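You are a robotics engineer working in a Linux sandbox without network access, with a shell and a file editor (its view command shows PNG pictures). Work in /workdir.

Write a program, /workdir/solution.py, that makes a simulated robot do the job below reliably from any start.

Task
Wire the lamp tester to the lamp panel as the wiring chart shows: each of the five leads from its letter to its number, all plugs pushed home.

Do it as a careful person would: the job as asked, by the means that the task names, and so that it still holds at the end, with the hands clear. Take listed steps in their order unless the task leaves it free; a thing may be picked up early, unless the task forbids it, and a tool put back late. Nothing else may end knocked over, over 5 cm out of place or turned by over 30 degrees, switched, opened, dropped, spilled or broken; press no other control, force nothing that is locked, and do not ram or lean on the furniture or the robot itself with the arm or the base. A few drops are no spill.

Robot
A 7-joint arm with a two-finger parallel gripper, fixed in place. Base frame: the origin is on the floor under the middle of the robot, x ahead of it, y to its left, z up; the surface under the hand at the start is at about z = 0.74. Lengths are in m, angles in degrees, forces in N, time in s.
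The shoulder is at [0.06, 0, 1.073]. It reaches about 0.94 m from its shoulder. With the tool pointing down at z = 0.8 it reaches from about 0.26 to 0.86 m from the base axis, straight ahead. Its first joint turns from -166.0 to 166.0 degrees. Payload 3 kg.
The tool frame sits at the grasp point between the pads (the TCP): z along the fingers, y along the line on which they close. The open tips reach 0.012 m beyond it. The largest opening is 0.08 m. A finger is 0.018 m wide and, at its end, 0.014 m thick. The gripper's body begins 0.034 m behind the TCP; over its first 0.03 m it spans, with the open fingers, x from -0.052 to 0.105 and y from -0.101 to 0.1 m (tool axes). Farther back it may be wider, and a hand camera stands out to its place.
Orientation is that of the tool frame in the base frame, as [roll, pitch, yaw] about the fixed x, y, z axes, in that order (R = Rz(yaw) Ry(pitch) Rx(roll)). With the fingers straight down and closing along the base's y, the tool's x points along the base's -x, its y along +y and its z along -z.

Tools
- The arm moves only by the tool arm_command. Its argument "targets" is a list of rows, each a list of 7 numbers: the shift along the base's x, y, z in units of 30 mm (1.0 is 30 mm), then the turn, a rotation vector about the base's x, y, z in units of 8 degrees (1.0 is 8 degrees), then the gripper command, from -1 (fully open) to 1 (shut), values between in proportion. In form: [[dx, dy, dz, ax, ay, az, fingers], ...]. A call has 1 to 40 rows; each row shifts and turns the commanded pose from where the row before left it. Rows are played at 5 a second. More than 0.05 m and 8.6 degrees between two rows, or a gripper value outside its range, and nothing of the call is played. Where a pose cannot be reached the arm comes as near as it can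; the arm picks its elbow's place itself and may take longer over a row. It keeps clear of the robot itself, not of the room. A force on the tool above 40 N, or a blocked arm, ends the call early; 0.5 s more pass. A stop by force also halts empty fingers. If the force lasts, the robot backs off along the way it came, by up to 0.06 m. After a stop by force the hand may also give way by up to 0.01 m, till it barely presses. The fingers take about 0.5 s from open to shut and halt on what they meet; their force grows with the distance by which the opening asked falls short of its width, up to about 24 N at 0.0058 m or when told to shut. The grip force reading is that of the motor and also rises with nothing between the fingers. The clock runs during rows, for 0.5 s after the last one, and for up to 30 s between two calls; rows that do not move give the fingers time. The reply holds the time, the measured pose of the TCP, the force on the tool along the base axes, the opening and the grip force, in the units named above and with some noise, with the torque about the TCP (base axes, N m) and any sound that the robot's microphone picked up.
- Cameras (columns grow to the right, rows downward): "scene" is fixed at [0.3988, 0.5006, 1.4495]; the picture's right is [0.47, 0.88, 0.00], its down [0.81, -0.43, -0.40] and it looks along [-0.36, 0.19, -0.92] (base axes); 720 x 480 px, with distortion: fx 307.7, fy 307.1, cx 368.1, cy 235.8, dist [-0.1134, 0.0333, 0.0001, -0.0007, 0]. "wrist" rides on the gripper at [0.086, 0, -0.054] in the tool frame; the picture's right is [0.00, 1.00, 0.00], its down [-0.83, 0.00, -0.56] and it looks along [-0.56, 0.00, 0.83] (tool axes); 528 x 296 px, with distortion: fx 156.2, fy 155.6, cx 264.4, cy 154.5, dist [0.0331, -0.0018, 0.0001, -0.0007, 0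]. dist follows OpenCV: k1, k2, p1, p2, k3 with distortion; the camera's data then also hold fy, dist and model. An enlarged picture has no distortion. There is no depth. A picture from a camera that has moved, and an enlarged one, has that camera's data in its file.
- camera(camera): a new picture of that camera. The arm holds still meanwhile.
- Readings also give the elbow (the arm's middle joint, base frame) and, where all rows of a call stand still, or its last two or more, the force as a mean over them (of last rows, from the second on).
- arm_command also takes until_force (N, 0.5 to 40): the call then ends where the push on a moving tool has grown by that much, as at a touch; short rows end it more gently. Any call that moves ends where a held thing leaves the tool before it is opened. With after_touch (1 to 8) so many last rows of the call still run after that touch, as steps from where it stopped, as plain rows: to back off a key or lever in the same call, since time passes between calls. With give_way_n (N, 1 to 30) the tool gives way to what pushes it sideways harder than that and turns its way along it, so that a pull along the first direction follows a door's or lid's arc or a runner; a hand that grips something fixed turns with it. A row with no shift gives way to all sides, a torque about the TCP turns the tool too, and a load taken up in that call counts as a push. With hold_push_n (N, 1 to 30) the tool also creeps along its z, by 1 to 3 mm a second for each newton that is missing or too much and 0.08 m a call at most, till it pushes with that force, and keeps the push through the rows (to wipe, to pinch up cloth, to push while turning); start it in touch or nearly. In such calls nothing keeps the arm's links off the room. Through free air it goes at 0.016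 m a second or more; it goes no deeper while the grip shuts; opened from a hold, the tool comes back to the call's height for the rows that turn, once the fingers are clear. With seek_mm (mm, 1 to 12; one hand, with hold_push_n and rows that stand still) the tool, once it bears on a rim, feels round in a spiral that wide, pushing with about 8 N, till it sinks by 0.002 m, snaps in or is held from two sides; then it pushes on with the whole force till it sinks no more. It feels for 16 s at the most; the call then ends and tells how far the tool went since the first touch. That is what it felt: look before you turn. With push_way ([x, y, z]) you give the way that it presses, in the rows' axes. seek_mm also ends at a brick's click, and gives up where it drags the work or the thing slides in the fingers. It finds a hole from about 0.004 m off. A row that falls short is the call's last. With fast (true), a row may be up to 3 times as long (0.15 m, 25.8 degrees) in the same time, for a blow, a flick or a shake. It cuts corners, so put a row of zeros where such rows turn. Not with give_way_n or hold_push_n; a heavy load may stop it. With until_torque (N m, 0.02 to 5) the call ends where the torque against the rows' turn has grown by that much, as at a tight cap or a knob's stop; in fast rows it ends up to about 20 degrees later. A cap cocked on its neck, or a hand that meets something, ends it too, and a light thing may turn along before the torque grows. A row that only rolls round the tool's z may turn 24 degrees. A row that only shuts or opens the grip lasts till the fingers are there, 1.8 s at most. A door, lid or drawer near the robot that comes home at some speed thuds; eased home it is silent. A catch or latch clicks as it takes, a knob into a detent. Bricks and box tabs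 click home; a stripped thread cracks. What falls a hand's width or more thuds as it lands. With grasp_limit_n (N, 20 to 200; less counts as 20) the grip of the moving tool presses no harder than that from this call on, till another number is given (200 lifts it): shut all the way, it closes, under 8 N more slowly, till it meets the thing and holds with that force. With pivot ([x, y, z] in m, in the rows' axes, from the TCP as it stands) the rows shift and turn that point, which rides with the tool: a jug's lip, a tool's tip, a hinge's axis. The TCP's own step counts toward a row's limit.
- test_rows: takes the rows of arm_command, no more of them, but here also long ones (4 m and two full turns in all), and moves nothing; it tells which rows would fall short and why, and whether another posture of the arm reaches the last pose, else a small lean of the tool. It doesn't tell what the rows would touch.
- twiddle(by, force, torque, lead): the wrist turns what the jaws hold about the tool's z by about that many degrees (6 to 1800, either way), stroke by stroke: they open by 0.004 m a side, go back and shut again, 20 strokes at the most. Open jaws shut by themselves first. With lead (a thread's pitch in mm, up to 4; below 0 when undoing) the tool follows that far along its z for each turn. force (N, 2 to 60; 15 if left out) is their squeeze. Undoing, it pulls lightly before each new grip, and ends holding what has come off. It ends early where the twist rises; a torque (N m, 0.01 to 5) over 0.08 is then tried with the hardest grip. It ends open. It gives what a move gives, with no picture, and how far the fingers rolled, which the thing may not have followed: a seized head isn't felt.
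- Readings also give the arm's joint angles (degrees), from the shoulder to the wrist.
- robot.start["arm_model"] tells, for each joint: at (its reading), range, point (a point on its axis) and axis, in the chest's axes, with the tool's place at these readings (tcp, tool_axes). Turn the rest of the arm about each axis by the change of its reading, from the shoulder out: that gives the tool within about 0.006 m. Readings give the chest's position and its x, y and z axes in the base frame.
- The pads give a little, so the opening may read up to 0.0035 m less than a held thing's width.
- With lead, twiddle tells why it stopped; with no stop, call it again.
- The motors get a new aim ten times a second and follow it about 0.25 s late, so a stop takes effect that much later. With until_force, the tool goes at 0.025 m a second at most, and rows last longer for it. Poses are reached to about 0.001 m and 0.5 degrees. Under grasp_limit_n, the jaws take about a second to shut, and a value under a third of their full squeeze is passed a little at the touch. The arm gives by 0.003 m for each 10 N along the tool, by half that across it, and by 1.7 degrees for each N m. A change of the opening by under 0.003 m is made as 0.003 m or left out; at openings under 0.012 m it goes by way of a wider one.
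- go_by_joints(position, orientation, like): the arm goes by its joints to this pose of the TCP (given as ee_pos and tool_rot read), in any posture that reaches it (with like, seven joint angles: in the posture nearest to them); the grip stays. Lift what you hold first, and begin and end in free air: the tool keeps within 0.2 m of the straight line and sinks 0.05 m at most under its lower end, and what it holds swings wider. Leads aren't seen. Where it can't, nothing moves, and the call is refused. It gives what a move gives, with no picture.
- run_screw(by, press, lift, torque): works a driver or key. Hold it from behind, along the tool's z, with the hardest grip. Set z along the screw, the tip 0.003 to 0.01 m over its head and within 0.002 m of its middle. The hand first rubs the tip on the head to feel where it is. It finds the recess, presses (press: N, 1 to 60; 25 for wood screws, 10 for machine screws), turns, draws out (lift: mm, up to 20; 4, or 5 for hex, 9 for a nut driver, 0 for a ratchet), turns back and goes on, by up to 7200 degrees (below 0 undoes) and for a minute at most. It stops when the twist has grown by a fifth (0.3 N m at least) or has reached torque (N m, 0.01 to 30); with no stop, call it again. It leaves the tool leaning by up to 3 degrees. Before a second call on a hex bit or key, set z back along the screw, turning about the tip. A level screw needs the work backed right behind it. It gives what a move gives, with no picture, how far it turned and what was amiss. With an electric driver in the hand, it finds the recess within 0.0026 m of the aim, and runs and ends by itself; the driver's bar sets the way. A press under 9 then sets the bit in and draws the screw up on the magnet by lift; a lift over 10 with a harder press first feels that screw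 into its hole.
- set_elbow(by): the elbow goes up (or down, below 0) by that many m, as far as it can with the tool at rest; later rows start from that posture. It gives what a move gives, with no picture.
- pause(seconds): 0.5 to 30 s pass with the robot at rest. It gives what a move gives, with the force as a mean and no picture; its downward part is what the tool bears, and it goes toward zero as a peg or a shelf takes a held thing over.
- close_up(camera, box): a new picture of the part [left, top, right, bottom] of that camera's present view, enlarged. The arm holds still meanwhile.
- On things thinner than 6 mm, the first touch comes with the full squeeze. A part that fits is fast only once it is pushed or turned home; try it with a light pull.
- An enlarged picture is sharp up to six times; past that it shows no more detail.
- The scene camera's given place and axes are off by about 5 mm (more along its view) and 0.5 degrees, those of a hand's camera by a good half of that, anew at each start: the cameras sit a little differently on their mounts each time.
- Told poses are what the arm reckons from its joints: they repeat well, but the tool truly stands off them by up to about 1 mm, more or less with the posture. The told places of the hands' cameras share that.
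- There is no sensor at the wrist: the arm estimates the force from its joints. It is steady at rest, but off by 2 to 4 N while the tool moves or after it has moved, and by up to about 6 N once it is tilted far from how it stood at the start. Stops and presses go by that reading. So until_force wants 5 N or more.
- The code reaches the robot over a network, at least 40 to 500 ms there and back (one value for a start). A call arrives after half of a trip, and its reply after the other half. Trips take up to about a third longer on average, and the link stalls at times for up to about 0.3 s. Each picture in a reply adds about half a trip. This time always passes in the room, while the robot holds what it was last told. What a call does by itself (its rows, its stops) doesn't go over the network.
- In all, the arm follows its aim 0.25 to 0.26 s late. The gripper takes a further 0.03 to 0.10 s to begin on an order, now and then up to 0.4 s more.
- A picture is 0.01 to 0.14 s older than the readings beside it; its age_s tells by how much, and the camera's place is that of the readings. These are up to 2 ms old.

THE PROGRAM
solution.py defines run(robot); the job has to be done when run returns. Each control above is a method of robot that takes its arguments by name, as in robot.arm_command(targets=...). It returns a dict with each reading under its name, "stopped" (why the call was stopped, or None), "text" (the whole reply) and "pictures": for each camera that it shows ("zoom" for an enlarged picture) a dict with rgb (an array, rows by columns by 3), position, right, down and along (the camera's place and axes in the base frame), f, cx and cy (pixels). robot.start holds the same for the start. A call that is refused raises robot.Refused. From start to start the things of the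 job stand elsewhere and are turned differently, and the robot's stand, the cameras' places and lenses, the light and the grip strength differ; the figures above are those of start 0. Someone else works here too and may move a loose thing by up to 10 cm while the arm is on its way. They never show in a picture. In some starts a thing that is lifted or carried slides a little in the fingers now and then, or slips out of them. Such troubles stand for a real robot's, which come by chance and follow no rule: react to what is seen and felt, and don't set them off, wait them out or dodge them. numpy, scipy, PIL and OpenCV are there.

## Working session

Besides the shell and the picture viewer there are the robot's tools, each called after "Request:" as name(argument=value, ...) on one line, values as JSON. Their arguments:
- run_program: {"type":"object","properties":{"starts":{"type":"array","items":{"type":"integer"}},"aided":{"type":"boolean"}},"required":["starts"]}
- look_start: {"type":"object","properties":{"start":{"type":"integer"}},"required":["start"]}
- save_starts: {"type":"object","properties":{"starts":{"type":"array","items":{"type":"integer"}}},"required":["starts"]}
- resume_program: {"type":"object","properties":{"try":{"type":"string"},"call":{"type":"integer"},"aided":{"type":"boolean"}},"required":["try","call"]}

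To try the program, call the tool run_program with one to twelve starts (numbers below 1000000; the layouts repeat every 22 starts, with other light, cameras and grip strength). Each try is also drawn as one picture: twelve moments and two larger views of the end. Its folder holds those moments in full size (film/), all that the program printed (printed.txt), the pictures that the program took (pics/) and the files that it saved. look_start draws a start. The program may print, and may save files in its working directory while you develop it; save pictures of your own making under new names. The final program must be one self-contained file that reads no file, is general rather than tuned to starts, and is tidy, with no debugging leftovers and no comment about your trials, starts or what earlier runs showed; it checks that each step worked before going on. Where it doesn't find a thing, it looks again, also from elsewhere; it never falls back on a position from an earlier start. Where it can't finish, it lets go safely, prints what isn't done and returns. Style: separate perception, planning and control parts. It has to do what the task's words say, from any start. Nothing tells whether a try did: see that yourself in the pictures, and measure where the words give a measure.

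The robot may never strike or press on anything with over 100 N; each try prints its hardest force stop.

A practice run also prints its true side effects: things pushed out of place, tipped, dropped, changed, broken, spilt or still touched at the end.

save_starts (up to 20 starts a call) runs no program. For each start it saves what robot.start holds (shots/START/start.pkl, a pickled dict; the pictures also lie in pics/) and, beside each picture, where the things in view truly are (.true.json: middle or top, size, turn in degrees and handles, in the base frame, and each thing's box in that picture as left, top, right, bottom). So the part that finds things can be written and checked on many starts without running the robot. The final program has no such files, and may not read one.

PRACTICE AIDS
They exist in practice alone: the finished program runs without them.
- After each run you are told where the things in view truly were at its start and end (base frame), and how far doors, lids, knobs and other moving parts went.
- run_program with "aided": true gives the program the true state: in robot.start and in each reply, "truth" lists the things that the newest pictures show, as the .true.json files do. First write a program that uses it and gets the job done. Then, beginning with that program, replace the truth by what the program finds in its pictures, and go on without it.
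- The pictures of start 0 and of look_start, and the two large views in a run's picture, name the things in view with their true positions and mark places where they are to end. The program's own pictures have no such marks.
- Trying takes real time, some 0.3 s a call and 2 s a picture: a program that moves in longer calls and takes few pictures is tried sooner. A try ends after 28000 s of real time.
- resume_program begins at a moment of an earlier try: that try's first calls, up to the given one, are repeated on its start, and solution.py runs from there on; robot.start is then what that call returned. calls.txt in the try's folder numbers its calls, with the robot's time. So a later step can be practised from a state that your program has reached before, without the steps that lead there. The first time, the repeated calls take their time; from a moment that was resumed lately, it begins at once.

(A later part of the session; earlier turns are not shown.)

```bash
cd /workdir && cat src/50_plan.py
```

```text
# ======================================================================================
# Planning
# ======================================================================================

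HAND_BLOCKS = [((-0.022, -0.103, -0.060), (0.022, 0.103, -0.034)),
               ((-0.031, -0.103, -0.110), (0.031, 0.103, -0.060)),
               ((-0.053, -0.025, -0.081), (-0.022, 0.025, -0.045)),
               ((0.022, -0.018, -0.091), (0.111, 0.018, -0.051))]
TRAVEL_HEIGHT, CARRY_HEIGHT = 0.108, 0.072
LOW_TIPS, HIGH_TIPS, CORD_TIPS = 0.0012, 0.0044, 0.0006
OVERTRAVEL = 0.016
USUAL_TILT = 29.0
USUAL_HOLD = Pose(np.array([-0.006, 0.0, 0.0095]), 0.0, USUAL_TILT).frame.holding(Frame.level(np.zeros(3), 0.0))
DRAPE_KNEE, DRAPE_LEG, HANGING = 0.075, 0.167, 0.13


@cache
def hand_points(opening):
    """Points all over the outside of the hand, in the tool frame."""
    points = []
    for low, high in finger_blocks(opening) + HAND_BLOCKS:
        spans = [np.linspace(a, b, int((b - a) / 0.006) + 2) for a, b in zip(low, high)]
        grid = np.reshape(np.meshgrid(*spans), (3, -1)).T
        points.append(grid[((grid == low) | (grid == high)).any(1)])
    return np.vstack(points)


def pad_drop(tilt):
    """How far the pads' lowest corner lies below the TCP."""
    return 0.012 * np.cos(np.radians(tilt)) + 0.009 * np.sin(np.radians(tilt))


def pad_span(tilt, height):
    """From where to where, ahead of the TCP, the pads reach within that height of their tips."""
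    sine, cosine = np.sin(np.radians(tilt)), np.cos(np.radians(tilt))
    corner = 0.012 * sine - 0.009 * cosine
    return corner - height * sine / cosine, corner + min(height * cosine / max(sine, 1e-6), 0.018 * cosine)


class Room:
    """The bench, the boxes and their sockets: what the hand must clear and where it can go."""

    def __init__(self, boxes, sockets, shoulder):
        self.boxes, self.sockets, self.shoulder = boxes, sockets, shoulder
        self.heading = boxes[0].heading + wrap(boxes[1].heading - boxes[0].heading) / 2
        self.front = Frame.level((boxes[0].centre + boxes[1].centre) / 2 - UP * SOCKET_HEIGHT, self.heading)
        self.bench = self.front.origin[2]

    @property
    def filled(self):
        return [socket for socket in self.sockets if socket.filled]

    def ends(self, colour):
        return [socket for socket in self.sockets if socket.colour == colour]

    def partner(self, socket):
        return next(other for other in self.ends(socket.colour) if other is not socket)

    def spot(self, right, out, height=0.0):
        """A point to the right of the boxes' middle, out from their fronts and above the bench."""
        return self.front.at([-out, -right, height])

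    def right(self, point):
        return -self.front.local(point)[..., 1]

    def out(self, point):
        return -self.front.local(point)[..., 0]

    def raised(self, pose, height):
        return pose.shifted(UP * (self.bench + height - pose.position[2]))

    def unwound(self, heading, point):
        """That heading as the wrist must turn to it over the point."""
        least = heading_of(point - self.shoulder) + 40.0
        return least + (heading - least) % 360.0

    def reaches(self, pose):
        """Whether the arm is long enough for the pose and its wrist turns that far."""
        tool = pose.axes[:, 2]
        flange = pose.position - 0.21 * tool - self.shoulder
        along = flange @ tool
        stretch = np.hypot(along, np.linalg.norm(flange - along * tool) - 0.088)
        return stretch < 0.713 and 44.0 < pose.heading - heading_of(pose.position) < 375.0

    def clearance(self, pose, opening, plugged):
        """How far the hand stays from the boxes and from plugs in those sockets."""
        points = pose.frame.at(hand_points(round(opening, 3)))
        gaps = []
        for box in self.boxes:
            local = Frame.level(box.centre, box.heading).local(points)
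            beyond = np.column_stack([-local[:, 0], np.abs(local[:, 1]) - BOX_LENGTH / 2,
                                      local[:, 2] - (LAMP_HEIGHT - SOCKET_HEIGHT)])
            gaps.append(beyond.max(1).min())
        for socket in plugged:
            local = socket.mouth.local(points)
            local[:, 0] -= np.clip(local[:, 0], -2 * BODY_HALF - 0.004, 0.0)
            gaps.append(np.linalg.norm(local, axis=1).min() - PLUG_RADIUS + 0.002)
        return min(gaps)

    def free(self, pose, opening):
        return self.reaches(pose) and self.clearance(pose, opening, self.filled) > 0.004

    def leaning(self, pose_at):
        """The first pose in reach as the wrist leans more and more to either side, or None."""
        poses = (pose_at(side * lean) for lean in range(0, 29, 2) for side in (1.0, -1.0))
        return next((pose for pose in poses if self.reaches(pose)), None)

    def plugging(self, socket, held=USUAL_HOLD):
        """The pose that holds a plug home in the socket, leaning no more than the reach asks for."""
        pitch = np.degrees(np.arctan2(held.axes[2, 0], held.axes[0, 0]))
        heading = self.unwound(socket.heading, socket.mouth.origin)
        pushed = self.leaning(lambda lean: Pose(UP, heading, pitch, lean).placing(
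            held.origin, socket.plug(-OVERTRAVEL).origin))
        return pushed and pushed.placing(held.origin, socket.plug().origin)

    def drape(self, colour):
        """Points along the V in which a lead comes to lie once both its plugs are in."""
        first, second = [socket.mouth.origin for socket in self.ends(colour)]
        out = -level(self.heading)
        depth = np.sqrt(max(DRAPE_LEG ** 2 - ((second - first) ** 2).sum() / 4, 0.0))
        corners = [first, first + DRAPE_KNEE * out, (first + second) / 2 + (DRAPE_KNEE + depth) * out,
                   second + DRAPE_KNEE * out, second]
        return np.vstack([np.linspace(a, b, 40) for a, b in pairwise(corners)])

    def covers(self, colour, plug):
        """From 0 to 1, how surely that lead would lie over the plug once it is plugged in."""
        distance = np.linalg.norm((self.drape(colour) - plug.at(-0.006))[:, :2], axis=1).min()
        return float(ramp(-distance, -0.028, -0.014))

    def blocks(self, colour, socket):
        """Whether that lead's plugs would be in the way of the hand at the socket."""
        pose = self.plugging(socket)
        return pose is not None and self.clearance(pose, 0.02, self.ends(colour)) < 0.004


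@dataclass
class Grasp:
    """A way to take hold of a lead at or near one of its plugs.

    The open fingers come down at entry and slide from there to pose, which pushes crossing
    cords off the plug. lying is where the plug is taken to be once the pads have lined it up,
    or once its cord is drawn straight. It is drawn back by draw before it is lifted.
    """
    plug: Plug
    entry: Pose
    pose: Pose
    opening: float
    lying: Frame
    draw: float
    cost: float
    on_cord: bool

    @property
    def held(self):
        """The plug in the tool frame."""
        return self.pose.frame.holding(self.lying)


class Grasps:
    """The ways to take one plug, rated by what lies round it and by what has been tried there."""

    def __init__(self, room, bench, plug, tried):
        self.room, self.bench, self.plug, self.tried = room, bench, plug, tried
        self.cord = bench.cord(plug.colour, plug.at(BOOT_END), plug.heading + 180.0, 0.18)
        own = (bench.stroke(plug.at(np.array([-0.010, 0.020])), 0.018) | bench.stroke(self.cord, 0.008)
               | bench.stroke(np.vstack([plug.at(-0.010), self.cord[:2]]), 0.012))
        pin = bench.stroke(plug.at(np.array([0.017, 0.023])), 0.008)
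        leads = np.maximum(bench.shades[plug.colour] * ~own, bench.others(plug.colour) * ~pin)
        bulky = bench.opened((leads > 0.5) | (bench.foreign & ~own), 0.009)
        hanging = np.zeros_like(leads)
        for socket in room.filled:
            near = np.linalg.norm(bench.points - socket.mouth.origin, axis=-1) < HANGING
            hanging = np.maximum(hanging, bench.shades[socket.colour] * near * leads)
        self.layers = np.dstack([leads, hanging, bulky]).astype(np.float32)
        aheads = np.arange(0.0, 0.0341, 0.002)
        across = np.array([bench.read(leads, plug.at(aheads, left)) for left in (-0.005, 0.0, 0.005)])
        self.foremost_crossing = aheads[across.mean(0) > 0.25].max(initial=-1.0)

    def clutter(self, point, heading, tilt, opening, tips, slide):
        """What would get under the fingers, which costs up to 1, or between them, which costs 3."""
        outer = opening / 2 + 0.016
        ahead, aside = np.meshgrid(np.arange(-0.024 - slide, 0.0181, 0.001), np.arange(-outer, outer, 0.001))
        points = Frame.level(point, heading).at(np.dstack([ahead, aside, 0.0 * ahead]))
        leads, hanging, bulky = cv2.split(cv2.remap(
            self.layers, self.bench.sheet.cells(points).astype(np.float32), None, cv2.INTER_LINEAR))

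        def within(height, swept=0.0):
            back, front = pad_span(tilt, height)
            return (ahead > back - swept - 0.0015) & (ahead < front + 0.0015)
        areas, weights = np.transpose([
            (leads[within(0.003)].sum() / 20.0, 1.0 if tips < 0.004 else 0.15),
            (leads[within(0.003, slide)].sum() / 60.0, 0.1 * (slide > 0.0)),
            (leads[within(0.014) & (np.abs(aside) < 0.005)].sum() / 20.0, 3.0),
            (hanging[within(0.024)].sum() / 25.0, 0.5),
            (hanging[within(0.024) & (np.abs(aside) < opening / 2 + 0.003)].sum() / 20.0, 3.0),
            (bulky[within(0.014, slide)].sum() / 20.0, 3.0)])
        return float((np.minimum(areas, 1.0) + 0.05 * areas) @ weights)

    def pose(self, point, heading, tilt, tips):
        position = np.array([*point[:2], self.room.bench + tips + pad_drop(tilt)])
        return Pose(position, self.room.unwound(heading, point), tilt)

    def repetition(self, pose):
        """What it costs that grasps like this one have been tried before."""
        return sum(0.5 * np.exp(-(np.linalg.norm(old.position - pose.position) / 0.006) ** 2
                                - ((old.heading - pose.heading) / 25.0) ** 2) for old in self.tried)

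    def on_body(self, offset, skew, tilt, tips, cost, slide=0.0):
        plug, slant = self.plug, (skew + 90.0) % 180.0 - 90.0
        angle = np.radians(abs(slant))
        opening = 2 * (PLUG_RADIUS / np.cos(angle) + 0.014 * np.tan(angle) + 0.004)
        pose = self.pose(plug.at(offset), plug.heading + skew, tilt, tips)
        entry = pose.shifted(slide * level(plug.heading))
        lying = Frame.level(plug.at(offset) - offset * level(plug.heading + slant), plug.heading + slant)
        cost += (self.clutter(plug.at(offset + slide), pose.heading, tilt, opening, tips, slide)
                 + self.repetition(entry) + 0.4 * angle + 0.2 * (tips > LOW_TIPS) + 2.0 * ramp(-plug.score, -0.75, -0.55))
        draw = 0.036 if self.foremost_crossing > offset + slide else 0.008
        return Grasp(plug, entry, pose, opening, lying, draw, cost, on_cord=False)

    def on_cord(self, index, flip, tilt):
        point, heading = self.cord[index], heading_of(self.cord[index - 2] - self.cord[index + 2])
        pose = self.pose(point, heading + flip, tilt, CORD_TIPS)
        lying = Frame.level(point + (0.004 * index - BOOT_END) * level(heading), heading)
        cost = (self.clutter(point, pose.heading, tilt, 0.014, CORD_TIPS, 0.0) + self.repetition(pose)
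                + 0.4 + 0.008 * index + 0.002 * tilt)
        return Grasp(self.plug, pose, pose, 0.014, lying, 0.008, cost, on_cord=True)

    def in_room(self, grasps):
        for grasp in sorted(grasps, key=lambda grasp: grasp.cost):
            if self.room.free(grasp.pose, grasp.opening) and self.room.free(grasp.entry, grasp.opening):
                yield grasp

    def for_plugging(self, socket):
        """Grasps from which the plug can go straight into the socket, best first."""
        ways = [(offset, 0.0) for offset in (-0.0035, -0.006, -0.0085, -0.011)]
        ways += [(-0.006, slide) for slide in (0.01, 0.017, 0.024, 0.031)]
        grasps = [self.on_body(offset, skew, tilt, tips, slide=slide, cost=12.0 * abs(offset + 0.006)
                               + 0.006 * abs(tilt - USUAL_TILT) + 0.1 * (slide > 0.0) + 6.0 * slide)
                  for offset, slide in ways for skew in range(-36, 37, 12)
                  for tilt in (22.0, USUAL_TILT, 38.0) for tips in (LOW_TIPS, HIGH_TIPS)]
        for grasp in self.in_room(grasps):
            end = self.room.plugging(socket, grasp.held)
            if end is not None and abs(end.heading - grasp.pose.heading) < 130.0:
                yield grasp

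    def for_carrying(self):
        """Grasps by which the plug can be laid elsewhere, best first."""
        return self.in_room(self.on_body(offset, skew + flip, tilt, tips, 0.5 + 10.0 * abs(offset + 0.003)
                                         + 0.002 * tilt + 0.0005 * flip)
                            for offset in (-0.011, -0.006, 0.0, 0.006, 0.011) for skew in (-20, 0, 20)
                            for flip in (0, 180) for tilt in (0.0, 25.0) for tips in (LOW_TIPS, HIGH_TIPS))

    def for_dragging(self):
        """Grasps on the cord, by which the plug can be drawn out from under other leads, best first."""
        sockets = [socket for socket in self.room.ends(self.plug.colour) if socket.filled]
        lying = [index for index in range(3, len(self.cord) - 2, 2)
                 if all(np.linalg.norm(self.cord[index] - socket.mouth.origin) > HANGING for socket in sockets)]
        return self.in_room(self.on_cord(index, flip, tilt) for index in lying for flip in (0, 180) for tilt in (0.0, 25.0))


@dataclass
class Job:
    """A plug, the socket that it is to go into, and where the lead's other plug is, if that is known."""
    plug: Plug
    socket: Socket
    other_end: Frame | None


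class Spots:
    """The places where a plug may be left, so that it can be plugged in from there."""

    def __init__(self, room, bench, job):
        self.room, self.bench, self.job = room, bench, job
        barred = bench.opened(bench.foreign | ~bench.top, 0.002)
        taken = barred | bench.opened((bench.others(job.plug.colour) > 0.5) | ~bench.seen, 0.002)
        if job.other_end is not None:
            taken |= bench.stroke(job.other_end.at([[-0.05, 0.0, 0.0], [PIN_END, 0.0, 0.0]]), 0.012)
        plugged = np.zeros_like(taken)
        for colour in {socket.colour for socket in room.filled} - {job.plug.colour}:
            plugged |= bench.opened(bench.shades[colour] > 0.5, 0.002)
        self.space, self.hand_space = bench.distances(taken), bench.distances(barred)
        self.plugged = bench.distances(plugged) < 0.002
        self.centres = np.array([room.spot(right, out, PLUG_RADIUS) for right in np.arange(-0.21, 0.26, 0.01)
                                 for out in np.arange(0.06, 0.24, 0.01)])

    def costs(self, grasp, centres, headings):
        """A good spot is clear and near, and the hand neither crosses nor tightens a plugged cord on the way."""
        room, bench, plug, start = self.room, self.bench, grasp.plug, grasp.pose.position
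        pointing = np.column_stack([np.cos(np.radians(headings)), np.sin(np.radians(headings)), 0.0 * headings])
        length = -grasp.lying.local(start)[0]
        hands = centres - length * pointing
        gaps = np.min([bench.read(self.space, centres + ahead * pointing) for ahead in (-0.016, -0.005, 0.008)], 0)
        ways = start + (hands - start)[:, None] * np.linspace(0.0, 1.1, 70)[:, None]
        costs = (40.0 * np.maximum(0.028 - gaps, 0.0) + 2.0 * np.linalg.norm(centres - plug.centre, axis=1)
                 + 0.001 * np.abs(wrap(headings - plug.heading)) + 0.003 * np.abs(wrap(headings - room.heading))
                 + 1.2 * bench.read(self.plugged, ways).max(1) + 100.0 * (bench.read(self.hand_space, hands) < 0.02))
        if self.job.other_end is not None:
            other = self.job.other_end.origin
            slack = LEAD_LENGTH - length - np.linalg.norm(hands - other, axis=1)
            swapped = (room.right(centres) - room.right(other)) * (room.right(plug.centre) - room.right(other)) < 0.0
            costs += 2.0 * np.maximum(0.2 - slack, 0.0) + 100.0 * np.maximum(0.1 - slack, 0.0) + 0.3 * swapped
        return costs

    def best(self, grasp):
        """The whole cost of moving the plug by this grasp and the pose that leaves it there; or None."""
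        room, plug, centres = self.room, grasp.plug, self.centres
        if grasp.on_cord:
            pulled = np.degrees(np.arctan2(*(plug.centre - centres)[:, 1::-1].T))
            usable = ((np.abs(wrap(pulled - heading_of(plug.centre - grasp.pose.position))) < 60.0)
                      & (np.linalg.norm(plug.centre - centres, axis=1) > 0.03))
            centres, headings = centres[usable], pulled[usable]
        else:
            centres, headings = np.repeat(centres, 3, 0), room.heading + np.tile([-20.0, 0.0, 20.0], len(centres))
        costs = self.costs(grasp, centres, headings) if len(centres) else np.zeros(0)
        height = grasp.pose.position[2] - room.bench + (0.006 if grasp.on_cord else 0.001)
        for n in np.argsort(costs)[:200]:
            turn = wrap(headings[n] - heading_of(grasp.lying.axes[:, 0]))
            pose = replace(grasp.pose, heading=grasp.pose.heading + turn).placing(grasp.held.origin, centres[n])
            pose = room.raised(pose, height)
            again = Pose(centres[n] + 0.01 * UP, room.unwound(headings[n], centres[n]), USUAL_TILT)
            if costs[n] < 5.0 and room.free(pose, grasp.opening) and room.free(again, 0.02):
                return grasp.cost + costs[n], pose
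        return None


class Planner:
    """Chooses what to do next, and remembers what has not worked."""

    def __init__(self, room):
        self.room = room
        self.tried, self.attempts, self.moved = [], [], Counter()
        self.blocking = {(first, later) for first, later in permutations(COLOURS, 2)
                         if any(room.blocks(first, socket) for socket in room.ends(later))}

    def setbacks(self, plug):
        """How often a plug of that colour has been tried in that place."""
        return sum(old.colour == plug.colour and np.linalg.norm(old.centre - plug.centre) < 0.015
                   for old in self.attempts)

    def loose_plugs(self, bench):
        """For each lead that is not done, those of its plugs that are seen on the bench."""
        loose = {}
        for colour in COLOURS:
            count = sum(not socket.filled for socket in self.room.ends(colour))
            if count:
                plugs = sorted(bench.plugs(colour), key=lambda plug: 0.1 * self.setbacks(plug) - plug.score)
                loose[colour] = plugs[:count]
        return loose

    def next_end(self, bench, plugs):
        """The cost and the job of plugging in one more end of a lead, if possible without crossing it."""
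        room, options = self.room, []
        for plug in plugs:
            grasps = Grasps(room, bench, plug, self.tried)
            other_end = next((Frame.level(other.centre, other.heading) for other in plugs if other is not plug), None)
            for socket in room.ends(plug.colour):
                if socket.filled:
                    continue
                direct, partner = next(grasps.for_plugging(socket), None), room.partner(socket)
                cost = 0.5 * min(direct.cost if direct else np.inf, 1.5) + 0.4 * self.setbacks(plug)
                if partner.filled:
                    cost, other_end = cost - 3.0, partner.plug()
                elif other_end is None:
                    cost += 1.0
                else:
                    start, end, other, other_socket = room.right(np.array(
                        [plug.centre, socket.mouth.origin, other_end.origin, partner.mouth.origin]))
                    crossings = np.count_nonzero(np.diff(np.sign([start - other, end - other, end - other_socket])))
                    cost += 0.9 * crossings + 0.5 * abs(end - start)
                options.append((cost, Job(plug, socket, other_end)))
        return min(options, key=lambda option: option[0])

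    def next_job(self, bench):
        """Takes the leads in the order in which their cords come to lie over the fewest loose plugs."""
        loose = self.loose_plugs(bench)
        starts = {colour: self.next_end(bench, plugs) for colour, plugs in loose.items() if plugs}
        cover = {(colour, later): [self.room.covers(colour, plug) for plug in loose[later]]
                 for colour, later in permutations(starts, 2)}

        def cost(order):
            covered = sum(np.max([cover[colour, later] for colour in order[:n]], axis=0).sum()
                          for n, later in enumerate(order) if n)
            return starts[order[0]][0] + covered + 5.0 * len(self.blocking & set(combinations(order, 2)))
        return starts[min(permutations(starts), key=cost)[0]][1] if starts else None

    def ways(self, job, bench, near, plug):
        """Grasps for the job, best first, each with the pose to leave the plug in, or None to plug it in.

        bench is the view of the whole bench; near is the close one, which showed the plug.
        """
        room = self.room
        grasps = Grasps(room, near, plug, self.tried)
        ways = [(grasp.cost, grasp, None) for grasp in islice(grasps.for_plugging(job.socket), 12)]
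        spots, drags = Spots(room, bench, job), Grasps(room, bench, plug, self.tried).for_dragging()
        for grasp in [*islice(grasps.for_carrying(), 12), *islice(drags, 40)]:
            move = spots.best(grasp)
            if move is not None:
                ways.append((move[0] + 0.2 * self.moved[plug.colour], grasp, move[1]))
        limit = 2.0 + 0.5 * self.setbacks(plug)
        return [(grasp, pose) for _, grasp, pose in sorted(ways, key=lambda way: way[0]) if grasp.cost < limit]
```

```bash
cd /workdir && cat src/40_leads.py src/45_plugs.py
```

```text
# ---- the leads on the bench -----------------------------------------------------------

def mat_hue(rgb):
    """The hue of the blue mat, which tells the picture's colour cast."""
    red, blue = hue_logs(rgb)
    bluish = (red < -0.22) & (red > -0.8) & (blue > 0.08) & (blue < 0.42) & (rgb[..., 1] > 40)
    if bluish.sum() < 200:
        raise Trouble("the bench's mat is not in view")
    return np.array([np.median(red[bluish]), np.median(blue[bluish])])


def lead_shades(rgb, hue, spread):
    """How much each pixel looks like each lead, and like the mat, from 0 to 1."""
    red, blue = np.subtract(hue_logs(rgb), hue[:, None, None])
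    mat = ramp(-np.abs(red), -0.2, -0.12) * ramp(-np.abs(blue), -0.14, -0.08)
    weight = mat.astype(np.float32) + 1e-4
    around = (cv2.GaussianBlur(rgb * weight[..., None], (0, 0), spread)
              / cv2.GaussianBlur(weight, (0, 0), spread)[..., None])
    brighter = np.log((rgb + 6.0) / (around + 6.0))
    shades = {
        "red": ramp(red, 0.5, 0.8) * ramp(blue + 0.5 * red, -0.15, 0.05),
        "yellow": ramp(-blue, 0.35, 0.65) * ramp(red, 0.0, 0.15) * ramp(-blue - 0.5 * red, 0.1, 0.3),
        "green": ramp(-blue, 0.15, 0.45) * ramp(-red, -0.05, 0.1),
        "blue": ramp(blue, 0.07, 0.2) * ramp(-np.abs(red), -0.55, -0.4) * ramp(rgb[..., 2], 35, 55),
        "white": (ramp(brighter[..., 0], 0.25, 0.55) * ramp(brighter[..., 2], -0.2, -0.05)
                  * ramp(red, 0.1, 0.25) * ramp(-red, -0.7, -0.58) * ramp(blue, -0.48, -0.38)),
    }
    return {name: shade.astype(np.float32) for name, shade in shades.items()}, mat


@dataclass
class Plug:
    """A plug that lies on the bench: the middle of its body, and where its pin points."""
    colour: str
    centre: np.ndarray
    heading: float
    score: float = 0.0

    def at(self, ahead, left=0.0):
        return (self.centre + np.multiply.outer(ahead, level(self.heading))
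                + np.multiply.outer(left, level(self.heading + 90.0)))


def patch(ahead, aside, step=0.001):
    """Sample points (ahead, aside) over a range of each: first the left half, then the right."""
    along = np.arange(ahead[0], ahead[1] + 1e-6, 2 * step)
    across = np.arange(aside[0], aside[1] + 1e-6, step)
    return np.stack(np.meshgrid(along, np.concatenate([across, -across]))).reshape(2, -1)


PLUG_BODY = patch((-0.013, 0.013), (0.0005, 0.0055))
PLUG_FLANKS = patch((-0.013, 0.013), (0.007, 0.010))
PLUG_SHOULDERS = patch((-0.023, -0.016), (0.0055, 0.0085))
PLUG_PIN = patch((0.017, 0.021), (0.0005, 0.0015))
PLUG_NOSE = np.hstack([patch((0.0155, 0.0215), (0.0035, 0.0065)), patch((0.026, 0.032), (0.0005, 0.0015))])
PLUG_TAIL = np.hstack([patch((-0.023, -0.015), (0.0005, 0.0025)), patch((-0.036, -0.024), (0.0005, 0.0005))])
PLUG_AROUND = patch((-0.024, 0.024), (0.010, 0.018), 0.004)


class BenchMap:
    """What lies on the bench in front of the boxes, seen from above in one view."""

    def __init__(self, view, sheet, room, hue=None):
        self.sheet = sheet
        self.points = points = sheet.points()
        rgb, self.seen = view.sample(points)
        self.seen &= ~view.behind_hand(points)
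        for box in room.boxes:
            self.seen &= ~hidden(view.position, points, Frame.level(box.centre, box.heading),
                                 (-0.002, -BOX_LENGTH / 2 - 0.002, -0.1),
                                 (1.0, BOX_LENGTH / 2 + 0.002, BOX_HEIGHT - SOCKET_HEIGHT))
        for socket in room.filled:
            self.seen &= ~hidden(view.position, points, socket.mouth, (-0.036, -0.008, -0.006), (0.0, 0.008, 0.006))
        self.hue = mat_hue(rgb[self.seen]) if hue is None else hue
        shades, mat = lead_shades(rgb, self.hue, 0.008 / sheet.cell)
        self.mat = (mat > 0.5) & self.seen
        self.top = self.bench_top()
        self.shades = {name: shade * self.seen for name, shade in shades.items()}
        self.shades["white"] *= self.top
        plain = np.max(list(self.shades.values()), axis=0) < 0.5
        self.foreign = self.opened(self.top & self.seen & ~self.mat & plain & (rgb.max(-1) > 50), 0.005)
        red, blue = hue_logs(rgb)
        self.grey = ramp(-np.hypot(red - self.hue[0] - 0.42, blue - self.hue[1] + 0.22), -0.36, -0.24)
        self.rgb = rgb

    def disc(self, width):
        return cv2.getStructuringElement(cv2.MORPH_ELLIPSE, (int(round(width / self.sheet.cell)) | 1,) * 2)

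    def opened(self, mask, width):
        """The parts of a mask that are at least that wide."""
        return cv2.morphologyEx(mask.astype(np.uint8), cv2.MORPH_OPEN, self.disc(width)) > 0

    def distances(self, mask):
        """How far each cell lies from the mask."""
        return cv2.distanceTransform((~mask).astype(np.uint8), cv2.DIST_L2, 5) * self.sheet.cell

    def stroke(self, points, width):
        """The cells along a line of that width through the points."""
        mask = np.zeros(self.sheet.shape, np.uint8)
        cv2.polylines(mask, [np.round(self.sheet.cells(points)).astype(np.int32)], False, 1,
                      int(round(width / self.sheet.cell)))
        return mask > 0

    def bench_top(self):
        """The cells over the bench: the hull of the mat, a little inside its edges."""
        solid = self.opened(self.mat, 0.012).astype(np.uint8)
        top = np.zeros(self.sheet.shape, np.uint8)
        if solid.any():
            cv2.fillConvexPoly(top, cv2.convexHull(cv2.findNonZero(solid)), 1)
        return cv2.erode(top, self.disc(0.004)) > 0

    def read(self, layer, points):
        """A layer's values at a list or a two-dimensional array of points."""
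        cells = self.sheet.cells(points).astype(np.float32)
        values = cv2.remap(np.asarray(layer, np.float32), cells.reshape(len(cells), -1, 2), None, cv2.INTER_LINEAR)
        return values.reshape(cells.shape[:-1])

    def others(self, colour):
        return np.max([shade for name, shade in self.shades.items() if name != colour], axis=0)

    def plugs(self, colour):
        """What may be plugs of that colour, best first. An unclear one has to show its cord."""
        own, plugs = self.shades[colour], []
        others = np.maximum(self.others(colour), ~self.seen)
        for _ in range(4):
            solid = cv2.GaussianBlur(own, (0, 0), 0.0035 / self.sheet.cell)
            peaks = (solid > 0.55) & (solid == ndimage.maximum_filter(solid, int(0.012 / self.sheet.cell)))
            cells = sorted((part.mean(0) for part in blobs(peaks)), key=lambda cell: -solid[int(cell[1]), int(cell[0])])
            found = [self.fit_plug(colour, own, np.maximum(own, 0.55 * others), self.sheet.points(cell))
                     for cell in cells[:6]]
            found = [plug for plug in found if plug.score > 0.8 or plug.score > 0.4
                     and len(self.cord(colour, plug.at(BOOT_END), plug.heading + 180.0, 0.08)) > 5]
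            if not found:
                break
            plugs.append(max(found, key=lambda plug: plug.score))
            taken = self.stroke(plugs[-1].at(np.array([-0.016, 0.009])), 0.016)
            own, others = own * ~taken, others * ~taken
        return sorted(plugs, key=lambda plug: -plug.score)

    def fit_plug(self, colour, own, covered, near):
        def likeness(centres, headings):
            turn = np.radians(headings)[:, None]

            def samples(layer, part):
                x = centres[:, :1] + part[0] * np.cos(turn) - part[1] * np.sin(turn)
                y = centres[:, 1:2] + part[0] * np.sin(turn) + part[1] * np.cos(turn)
                return self.read(layer, np.stack([x, y, np.zeros_like(x)], -1))

            def mean(layer, part):
                return samples(layer, part).mean(1)

            def sides(part):
                """A plug may lie against its twin on one side, but hardly on both."""
                return np.sort(samples(own, part).reshape(len(turn), 2, -1).mean(2)) @ [0.75, 0.25]
            body = mean(covered, PLUG_BODY) * (0.5 + 0.4 * mean(covered, PLUG_TAIL) + 0.1 * mean(self.grey, PLUG_PIN))
            return (body - 0.5 * sides(PLUG_FLANKS) - 0.25 * sides(PLUG_SHOULDERS) - 0.35 * mean(own, PLUG_NOSE)
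                    - 0.7 * mean(self.foreign, PLUG_AROUND))

        def best(trials):
            scores = likeness(np.array([t[0] for t in trials]), np.array([t[1] for t in trials]))
            return Plug(colour, *trials[int(scores.argmax())], float(scores.max()))

        plug = best([(near + level(heading) * ahead + level(heading + 90.0) * left, heading)
                     for heading in range(0, 360, 12) for ahead in np.arange(-0.012, 0.0121, 0.004)
                     for left in (0.0, -0.004, 0.004)])
        for step in (1.0, 1.0, 0.5, 0.25):
            plug = best([(plug.at(0.002 * step * a, 0.001 * step * b), plug.heading + 4.0 * step * c)
                         for a in (0, -1, 1) for b in (0, -1, 1) for c in (0, -1, 1)])
        return plug

    def cord(self, colour, start, heading, length):
        """The line that a cord takes from a point on, in steps of 4 mm, as far as it shows."""
        own = cv2.GaussianBlur(self.shades[colour], (0, 0), 0.001 / self.sheet.cell)
        layer = np.maximum(own, 0.3 * np.maximum(self.others(colour), ~self.seen))
        bends = np.array([0.0, -4.0, 4.0, -9.0, 9.0, -16.0, 16.0])
        lines, headings, scores = start[None, None], np.array([heading], float), np.zeros(1)
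        for _ in range(int(length / 0.004)):
            turned = (headings[:, None] + bends).ravel()
            step = 0.004 * np.column_stack([np.cos(np.radians(turned)), np.sin(np.radians(turned)), 0 * turned])
            ends = np.repeat(lines[:, -1], len(bends), 0) + step
            gains = (scores[:, None] - (bends / 30.0) ** 2).ravel() + self.read(layer, ends)
            keep = np.argsort(-gains)[:60]
            lines = np.concatenate([lines[keep // len(bends)], ends[keep, None]], 1)
            headings, scores = turned[keep], gains[keep]
        shown = np.cumsum(self.read(own, lines[0]) - 0.3)
        return lines[0][:int(shown.argmax()) + 1]


def hidden(eye, points, frame, low, high):
    """Which points a block, given by its corners in a frame, hides from the eye or stands on."""
    start = frame.local(eye)
    way = frame.local(points) - start
    way = np.where(np.abs(way) < 1e-9, 1e-9, way)
    first, second = (low - start) / way, (high - start) / way
    enter, leave = np.minimum(first, second).max(-1), np.maximum(first, second).min(-1)
    return (enter < leave) & (enter < 1.0)


# ---- one plug from near by ------------------------------------------------------------

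def colour_of(rgb):
    """The name of the lead's colour that these pixels are nearest to."""
    red, blue = hue_logs(np.median(np.reshape(rgb, (-1, 3)), axis=0))
    if np.hypot(red, blue) < 0.27:
        return "white"
    return min(HUES, key=lambda name: abs(wrap(heading_of([red, blue]) - HUES[name])))


def plug_edges(eye):
    """Points on the edges of a plug that show from the eye, and how each edge runs there."""
    ahead = np.array([1.0, 0.0, 0.0])
    angles = np.radians(22.5 + 45.0 * np.arange(9))
    corners = np.column_stack([0 * angles, np.cos(angles), np.sin(angles)]) * PLUG_RADIUS / np.cos(angles[0])
    towards = (corners[:-1] + corners[1:]) @ eye / (2 * PLUG_RADIUS)
    facing, end = towards > PLUG_RADIUS, ahead * BODY_HALF
    lines = []
    for n in range(8):
        if facing[n] or facing[n - 1]:
            lines.append((corners[n] - end, corners[n] + end, 10))
        if facing[n]:
            lines += [(corners[n] + way * end, corners[n + 1] + way * end, 6) for way in (-1, 1)]
        elif eye[0] > 2 * BODY_HALF and towards[n] > -0.9 * np.linalg.norm(eye[1:]):
            lines.append((corners[n] + end, corners[n + 1] + end, 4))
    flank = np.cross(ahead, eye) / np.linalg.norm(eye[1:])
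    for side in (-flank, flank):
        lines += [(PIN_RADIUS * side + end, PIN_RADIUS * side + (PIN_END - 0.002) * ahead, 4),
                  (PIN_RADIUS * side + (PIN_END - 0.0015) * ahead, 0.0015 * side + PIN_END * ahead, 2),
                  (0.0036 * side - (BODY_HALF + 0.002) * ahead, 0.0028 * side + BOOT_END * ahead, 6)]
    points = [a + np.outer((np.arange(count) + 0.5) / count, b - a) for a, b, count in lines]
    runs = [np.tile((b - a) / np.linalg.norm(b - a), (count, 1)) for a, b, count in lines]
    return np.vstack(points), np.vstack(runs)


class PlugGauge:
    """Fits the edges of a plug to an enlarged picture, from where the plug is expected.

    Five terms tell how the plug differs from that: its shift ahead, left and up, how far
    its pin is tipped up and how far it is turned to the left.
    """
    GRAIN = np.array([0.0006, 0.0005, 0.002, 4.0, 3.0])

    def __init__(self, view, expected):
        self.view, self.expected = view, expected
        eye = expected.local(view.position)
        points, runs = plug_edges(eye)
        in_tool = view.hand[0].local(expected.at(points))
        between_pads = (np.abs(points[:, 1]) > 0.005) & (np.abs(in_tool) < [0.011, 0.007, 0.02]).all(1)
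        self.points, runs = points[~between_pads], runs[~between_pads]
        tangents = view.pixels(expected.at(self.points + 0.001 * runs)) - view.pixels(expected.at(self.points))
        self.normals = tangents[:, ::-1] * [1.0, -1.0] / np.linalg.norm(tangents, axis=1, keepdims=True)
        self.pixel = np.linalg.norm(eye) / view.focal[0]
        self.tints = view.rgb @ np.float32([[0.17, 1.0, 0.0], [0.17, -1.0, -1.0], [0.17, 0.0, 1.0]])
        self.light = cv2.GaussianBlur(view.rgb.mean(-1), (0, 0), 0.001 / self.pixel) + 15.0

    @staticmethod
    def change(terms):
        return Frame(terms[:3], Rotation.from_euler("zy", [terms[4], -terms[3]], degrees=True).as_matrix())

    def moved(self, terms):
        return self.expected.carrying(self.change(terms))

    def pixels(self, trials):
        turns = Rotation.from_euler("zy", trials[:, [4, 3]] * [1.0, -1.0], degrees=True).as_matrix()
        return self.view.pixels(self.expected.at(self.points @ turns.transpose(0, 2, 1) + trials[:, None, :3]))

    def steps(self, pixels, blur):
        """How much the picture changes across the edges, at rows of pixels."""
        def read(layer, places):
            return cv2.remap(layer, places.astype(np.float32), None, cv2.INTER_CUBIC,
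                             borderMode=cv2.BORDER_REPLICATE)
        spread = max(blur / self.pixel, 1.0)
        smooth = cv2.GaussianBlur(self.tints, (0, 0), spread)
        change = read(smooth, pixels + spread * self.normals) - read(smooth, pixels - spread * self.normals)
        return np.linalg.norm(change, axis=-1)

    def strength(self, pixels, blur):
        """From 0 to 1 for each pixel, how clear the edge is there, in light or in shadow."""
        light = cv2.remap(self.light, pixels.astype(np.float32), None, cv2.INTER_LINEAR,
                          borderMode=cv2.BORDER_REPLICATE)
        steps = self.steps(pixels, blur)
        return steps / (steps + 0.15 * light)

    def refine(self, terms, spans):
        """Moves the plug's edges onto the nearest edges of the picture."""
        for reach in (0.0007, 0.0005, 0.0004):
            pixels = self.pixels(terms[None])[0]
            offsets = np.linspace(-1.0, 1.0, 21) * max(reach / self.pixel, 2.5)
            steps = self.steps(pixels + offsets[:, None, None] * self.normals, 0.0001)
            peaks = np.maximum(steps - 0.7 * steps.max(0), 0.0) + 1e-9
            edges = pixels + (offsets @ peaks / peaks.sum(0))[:, None] * self.normals
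            inside = (steps.argmax(0) > 0) & (steps.argmax(0) < len(offsets) - 1)
            weights = self.strength(edges[None], 0.0001)[0] * inside

            def misses(trial):
                across = ((self.pixels(trial[None])[0] - edges) * self.normals).sum(1)
                return np.concatenate([weights * across / 0.3, trial / spans])
            terms = least_squares(misses, terms, x_scale=spans, loss="soft_l1").x
        return terms, float(self.strength(self.pixels(terms[None]), 0.00015).mean())

    def fit(self, spans):
        """The five terms, each sought within its span, and how well they fit."""
        spans = np.maximum(spans, 0.02 * self.GRAIN)
        counts = (spans // self.GRAIN).astype(int)
        trials = np.reshape(np.meshgrid(*[np.arange(-count, count + 1) for count in counts]), (5, -1)).T * self.GRAIN
        trials = trials[np.argsort(-self.strength(self.pixels(trials), 0.0003).mean(1))]
        fits = []
        while len(trials) and len(fits) < 7:
            fits.append(self.refine(trials[0], spans))
            trials = trials[(np.abs(trials - trials[0]) > self.GRAIN * [1.1, 9.0, 1.1, 1.1, 9.0]).any(1)]
        return max(fits, key=lambda fit: fit[1] - 0.01 * ((fit[0] / spans) ** 2).sum())

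    def colour(self, plug):
        along, across = np.meshgrid(np.linspace(0.002, 0.012, 8), np.linspace(-0.004, 0.004, 7))
        return colour_of(self.view.sample(plug.at(np.stack([along, across, 0 * along + 0.005], -1)))[0])
```

Request:
run_program(starts=[0,1,2,3,7,16], aided=true)

```text
start 0: the program ran to its end; ended at 537 s after 363 calls; force stops 0; side effects: none; picture: runs/015_start0/film.png
truly, at the start (base frame, m): green lead middle [0.232, 0.332, 0.743]; green plug middle [0.131, 0.408, 0.746], turned -135.0 degrees; green plug middle [0.163, 0.438, 0.746], turned -144.0 degrees; white lead middle [0.312, 0.333, 0.743]; white plug middle [0.229, 0.43, 0.746], turned -149.0 degrees; white plug middle [0.277, 0.455, 0.746], turned -151.0 degrees; red lead middle [0.298, 0.432, 0.743]; red plug middle [0.222, 0.534, 0.746], turned -153.0 degrees; red plug middle [0.261, 0.554, 0.746], turned -154.0 degrees; blue lead middle [0.442, 0.532, 0.743]; blue plug middle [0.332, 0.594, 0.746], turned -130.0 degrees; blue plug middle [0.36, 0.628, 0.746], turned -130.0 degrees; yellow lead middle [0.53, 0.599, 0.743]; yellow plug middle [0.429, 0.655, 0.746], turned -109.0 degrees; yellow plug middle [0.443, 0.696, 0.746], turned -109.0 degrees; wiring chart middle [0.065, 0.788, 0.873], turned 50.0 degrees
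truly, at the end (base frame, m): green lead middle [0.339, 0.556, 0.762]; green plug middle [0.358, 0.698, 0.78], turned -132.0 degrees; white lead middle [0.335, 0.52, 0.762]; white plug middle [0.224, 0.565, 0.78], turned -135.0 degrees; white plug middle [0.33, 0.671, 0.78], turned -135.0 degrees; red lead middle [0.277, 0.495, 0.76]; red plug middle [0.303, 0.643, 0.779], turned -137.0 degrees; blue lead middle [0.365, 0.563, 0.761]; blue plug middle [0.197, 0.538, 0.78], turned -135.0 degrees; blue plug middle [0.384, 0.725, 0.78], turned -135.0 degrees; yellow lead middle [0.299, 0.48, 0.758]; yellow plug middle [0.277, 0.617, 0.78], turned -134.0 degrees; large thumb nut middle [0.509, 0.757, 0.747], turned -135.0 degrees; red end cap middle [0.463, 0.803, 0.747], turned -135.0 degrees; brake washer middle [0.558, 0.707, 0.744], turned 45.0 degrees; guard film roll middle [0.654, 0.64, 0.755], turned 45.0 degrees
All five leads are plugged in as the chart shows.
filled 10 calls 363 real 820

start 1: the program ran to its end; ended at 1201 s after 690 calls; force stops 0; side effects: none; picture: runs/015_start1/film.png
truly, at the start (base frame, m): green lead middle [0.4, 0.357, 0.743]; green plug middle [0.286, 0.412, 0.746], turned -126.0 degrees; green plug middle [0.312, 0.447, 0.746], turned -126.0 degrees; white lead middle [0.464, 0.473, 0.743]; white plug middle [0.394, 0.578, 0.746], turned -157.0 degrees; white plug middle [0.435, 0.596, 0.746], turned -157.0 degrees; red lead middle [0.503, 0.35, 0.743]; red plug middle [0.416, 0.443, 0.746], turned -147.0 degrees; red plug middle [0.453, 0.467, 0.746], turned -147.0 degrees; blue lead middle [0.597, 0.447, 0.743]; blue plug middle [0.516, 0.544, 0.746], turned -150.0 degrees; blue plug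 middle [0.554, 0.566, 0.746], turned -150.0 degrees; yellow lead middle [0.61, 0.57, 0.743]; yellow plug middle [0.552, 0.683, 0.746], turned -163.0 degrees; yellow plug middle [0.594, 0.696, 0.746], turned -163.0 degrees
truly, at the end (base frame, m): green lead middle [0.469, 0.525, 0.761]; green plug middle [0.312, 0.511, 0.78], turned -135.0 degrees; green plug middle [0.499, 0.698, 0.78], turned -135.0 degrees; white lead middle [0.497, 0.531, 0.754]; white plug middle [0.366, 0.565, 0.779], turned -135.0 degrees; white plug middle [0.472, 0.671, 0.78], turned -135.0 degrees; red lead middle [0.428, 0.489, 0.761]; red plug middle [0.258, 0.457, 0.78], turned -135.0 degrees; red plug middle [0.445, 0.644, 0.78], turned -135.0 degrees; blue lead middle [0.504, 0.559, 0.757]; blue plug middle [0.339, 0.538, 0.78], turned -135.0 degrees; blue plug middle [0.526, 0.724, 0.78], turned -136.0 degrees; yellow lead middle [0.431, 0.467, 0.76]; yellow plug middle [0.285, 0.484, 0.78], turned -135.0 degrees; yellow plug middle [0.418, 0.617, 0.78], turned -135.0 degrees; large thumb nut middle [0.651, 0.757, 0.747], turned -135.0 degrees
Trying again: the yellow lead is not held properly.
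Trying again: the yellow lead is not held properly.
Trying again: the fingers met something above the green plug.
Trying again: there is no way to take the red plug.
Trying again: the fingers met something above the red plug.
Trying again: the red lead is not held properly.
Trying again: the fingers met something above the red plug.
Trying again: the red plug is not where it was seen.
Trying again: the fingers met something above the red plug.
Trying again: the red plug is not where it was seen.
Trying again: the red plug is not where it was seen.
All five leads are plugged in as the chart shows.
filled 10 calls 690 real 1593

start 2: the program ran to its end; ended at 517 s after 349 calls; force stops 0; side effects: none; picture: runs/015_start2/film.png
truly, at the start (base frame, m): green lead middle [0.267, 0.261, 0.742]; green plug middle [0.193, 0.363, 0.746], turned -154.0 degrees; green plug middle [0.232, 0.383, 0.746], turned -154.0 degrees; white lead middle [0.307, 0.425, 0.743]; white plug middle [0.188, 0.469, 0.746], turned -119.0 degrees; white plug middle [0.211, 0.505, 0.746], turned -123.0 degrees; red lead middle [0.356, 0.438, 0.743]; red plug middle [0.263, 0.526, 0.746], turned -140.0 degrees; red plug middle [0.299, 0.552, 0.746], turned -144.0 degrees; blue lead middle [0.451, 0.576, 0.743]; blue plug middle [0.335, 0.626, 0.746], turned -123.0 degrees; blue plug middle [0.359, 0.663, 0.746], turned -123.0 degrees; yellow lead middle [0.515, 0.637, 0.743]; yellow plug middle [0.422, 0.7, 0.746], turned -112.0 degrees; yellow plug middle [0.438, 0.741, 0.746], turned -112.0 degrees
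truly, at the end (base frame, m): green lead middle [0.337, 0.532, 0.762]; green plug middle [0.171, 0.511, 0.78], turned -135.0 degrees; green plug middle [0.357, 0.698, 0.78], turned -135.0 degrees; white lead middle [0.36, 0.535, 0.756]; white plug middle [0.224, 0.565, 0.78], turned -135.0 degrees; white plug middle [0.33, 0.671, 0.78], turned -135.0 degrees; red lead middle [0.284, 0.479, 0.759]; red plug middle [0.117, 0.457, 0.78], turned -134.0 degrees; red plug middle [0.304, 0.644, 0.78], turned -135.0 degrees; blue lead middle [0.361, 0.555, 0.762]; blue plug middle [0.198, 0.538, 0.78], turned -135.0 degrees; blue plug middle [0.384, 0.725, 0.78], turned -135.0 degrees; yellow lead middle [0.283, 0.464, 0.759]; yellow plug middle [0.144, 0.484, 0.78], turned -135.0 degrees; yellow plug middle [0.277, 0.617, 0.78], turned -135.0 degrees; large thumb nut middle [0.509, 0.757, 0.747], turned -135.0 degrees
All five leads are plugged in as the chart shows.
filled 10 calls 349 real 747

start 3: the program ran to its end; ended at 901 s after 570 calls; force stops 0; side effects: none; picture: runs/015_start3/film.png
truly, at the start (base frame, m): green lead middle [0.191, 0.461, 0.742]; green plug middle [0.106, 0.517, 0.746], turned -99.0 degrees; green plug middle [0.112, 0.561, 0.746], turned -99.0 degrees; white lead middle [0.27, 0.419, 0.743]; white plug middle [0.185, 0.513, 0.746], turned -148.0 degrees; white plug middle [0.222, 0.537, 0.746], turned -148.0 degrees; red lead middle [0.294, 0.541, 0.743]; red plug middle [0.179, 0.595, 0.746], turned -125.0 degrees; red plug middle [0.204, 0.631, 0.746], turned -125.0 degrees; blue lead middle [0.438, 0.521, 0.743]; blue plug middle [0.333, 0.593, 0.746], turned -134.0 degrees; blue plug middle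 [0.364, 0.624, 0.746], turned -134.0 degrees; yellow lead middle [0.502, 0.641, 0.743]; yellow plug middle [0.408, 0.705, 0.746], turned -113.0 degrees; yellow plug middle [0.425, 0.745, 0.746], turned -113.0 degrees
truly, at the end (base frame, m): green lead middle [0.247, 0.601, 0.763]; green plug middle [0.1, 0.582, 0.779], turned -135.0 degrees; green plug middle [0.286, 0.768, 0.78], turned -136.0 degrees; white lead middle [0.3, 0.621, 0.758]; white plug middle [0.154, 0.636, 0.78], turned -133.0 degrees; white plug middle [0.26, 0.742, 0.78], turned -135.0 degrees; red lead middle [0.222, 0.575, 0.76]; red plug middle [0.046, 0.528, 0.78], turned -134.0 degrees; red plug middle [0.233, 0.715, 0.78], turned -135.0 degrees; blue lead middle [0.294, 0.631, 0.755]; blue plug middle [0.128, 0.608, 0.779], turned -133.0 degrees; blue plug middle [0.313, 0.795, 0.78], turned -135.0 degrees; yellow lead middle [0.21, 0.533, 0.76]; yellow plug middle [0.073, 0.555, 0.78], turned -134.0 degrees; yellow plug middle [0.206, 0.688, 0.78], turned -134.0 degrees; large thumb nut middle [0.438, 0.827, 0.747], turned -135.0 degrees
Trying again: the fingers met something above the red plug.
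Trying again: there is no way to take the green plug.
Trying again: there is no way to take the green plug.
Trying again: the fingers met something above the green plug.
Trying again: there is no way to take the green plug.
Trying again: there is no way to take the green plug.
Trying again: there is no way to take the green plug.
Trying again: the green plug is not where it was seen.
Trying again: the green plug is not where it was seen.
Trying again: the fingers met something above the green plug.
All five leads are plugged in as the chart shows.
filled 10 calls 570 real 1357

start 7: the program ran to its end; ended at 657 s after 434 calls; force stops 0; side effects: none; picture: runs/015_start7/film.png
truly, at the start (base frame, m): green lead middle [0.288, 0.289, 0.743]; green plug middle [0.183, 0.36, 0.746], turned -134.0 degrees; green plug middle [0.214, 0.392, 0.746], turned -134.0 degrees; white lead middle [0.387, 0.286, 0.743]; white plug middle [0.286, 0.362, 0.746], turned -137.0 degrees; white plug middle [0.318, 0.392, 0.746], turned -137.0 degrees; red lead middle [0.352, 0.4, 0.744]; red plug middle [0.234, 0.439, 0.746], turned -116.0 degrees; red plug middle [0.253, 0.478, 0.746], turned -116.0 degrees; blue lead middle [0.498, 0.4, 0.743]; blue plug middle [0.409, 0.49, 0.746], turned -145.0 degrees; blue plug middle [0.445, 0.515, 0.746], turned -145.0 degrees; yellow lead middle [0.568, 0.599, 0.743]; yellow plug middle [0.467, 0.646, 0.746], turned -102.0 degrees; yellow plug middle [0.476, 0.689, 0.746], turned -102.0 degrees
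truly, at the end (base frame, m): green lead middle [0.362, 0.489, 0.762]; green plug middle [0.206, 0.476, 0.78], turned -135.0 degrees; green plug middle [0.393, 0.662, 0.78], turned -135.0 degrees; white lead middle [0.379, 0.491, 0.758]; white plug middle [0.26, 0.529, 0.78], turned -135.0 degrees; white plug middle [0.366, 0.635, 0.78], turned -135.0 degrees; red lead middle [0.329, 0.456, 0.758]; red plug middle [0.152, 0.422, 0.78], turned -135.0 degrees; red plug middle [0.339, 0.609, 0.78], turned -135.0 degrees; blue lead middle [0.398, 0.532, 0.766]; blue plug middle [0.233, 0.503, 0.78], turned -135.0 degrees; blue plug middle [0.42, 0.689, 0.78], turned -135.0 degrees; yellow lead middle [0.328, 0.455, 0.779]; yellow plug middle [0.179, 0.449, 0.78], turned -135.0 degrees; yellow plug middle [0.312, 0.582, 0.78], turned -135.0 degrees; large thumb nut middle [0.544, 0.721, 0.747], turned -135.0 degrees
Trying again: what the fingers hold is not a blue plug.
All five leads are plugged in as the chart shows.
filled 10 calls 434 real 957

start 16: the program ran to its end; ended at 611 s after 393 calls; force stops 0; side effects: none; picture: runs/015_start16/film.png
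truly, at the start (base frame, m): green lead middle [0.383, 0.34, 0.743]; green plug middle [0.284, 0.42, 0.746], turned -139.0 degrees; green plug middle [0.318, 0.449, 0.746], turned -138.0 degrees; white lead middle [0.386, 0.409, 0.743]; white plug middle [0.315, 0.514, 0.746], turned -156.0 degrees; white plug middle [0.355, 0.531, 0.746], turned -156.0 degrees; red lead middle [0.511, 0.518, 0.743]; red plug middle [0.396, 0.567, 0.746], turned -124.0 degrees; red plug middle [0.418, 0.606, 0.746], turned -121.0 degrees; blue lead middle [0.576, 0.485, 0.743]; blue plug middle [0.493, 0.58, 0.746], turned -146.0 degrees; blue plug middle [0.534, 0.606, 0.746], turned -148.0 degrees; yellow lead middle [0.558, 0.588, 0.744]; yellow plug middle [0.455, 0.659, 0.746], turned -137.0 degrees; yellow plug middle [0.484, 0.693, 0.746], turned -140.0 degrees
truly, at the end (base frame, m): green lead middle [0.439, 0.562, 0.763]; green plug middle [0.277, 0.547, 0.78], turned -134.0 degrees; green plug middle [0.463, 0.732, 0.78], turned -138.0 degrees; white lead middle [0.468, 0.556, 0.756]; white plug middle [0.339, 0.515, 0.747], turned 75.0 degrees; white plug middle [0.436, 0.706, 0.78], turned 45.0 degrees; red lead middle [0.398, 0.534, 0.764]; red plug middle [0.223, 0.493, 0.78], turned -135.0 degrees; red plug middle [0.41, 0.679, 0.78], turned -135.0 degrees; blue lead middle [0.458, 0.584, 0.762]; blue plug middle [0.304, 0.573, 0.78], turned -135.0 degrees; blue plug middle [0.49, 0.759, 0.78], turned -138.0 degrees; yellow lead middle [0.411, 0.532, 0.759]; yellow plug middle [0.25, 0.52, 0.78], turned -134.0 degrees; yellow plug middle [0.383, 0.652, 0.78], turned -135.0 degrees; brake washer middle [0.665, 0.742, 0.744], turned 45.0 degrees
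Trying again: the fingers met something above the white plug.
Trying again: there is no way to take the white plug.
Trying again: the fingers met something above the white plug.
Trying again: there is no way to take the white plug.
Trying again: the white plug is not where it was seen.
Trying again: the white plug is not where it was seen.
Trying again: the white plug is not where it was seen.
Trying again: the white plug is not where it was seen.
Trying again: the white plug is not where it was seen.
Trying again: the white plug is not where it was seen.
Not done: too many steps went wrong. Without a plug: socket 5 of the tester.
filled 9 calls 393 real 974
```

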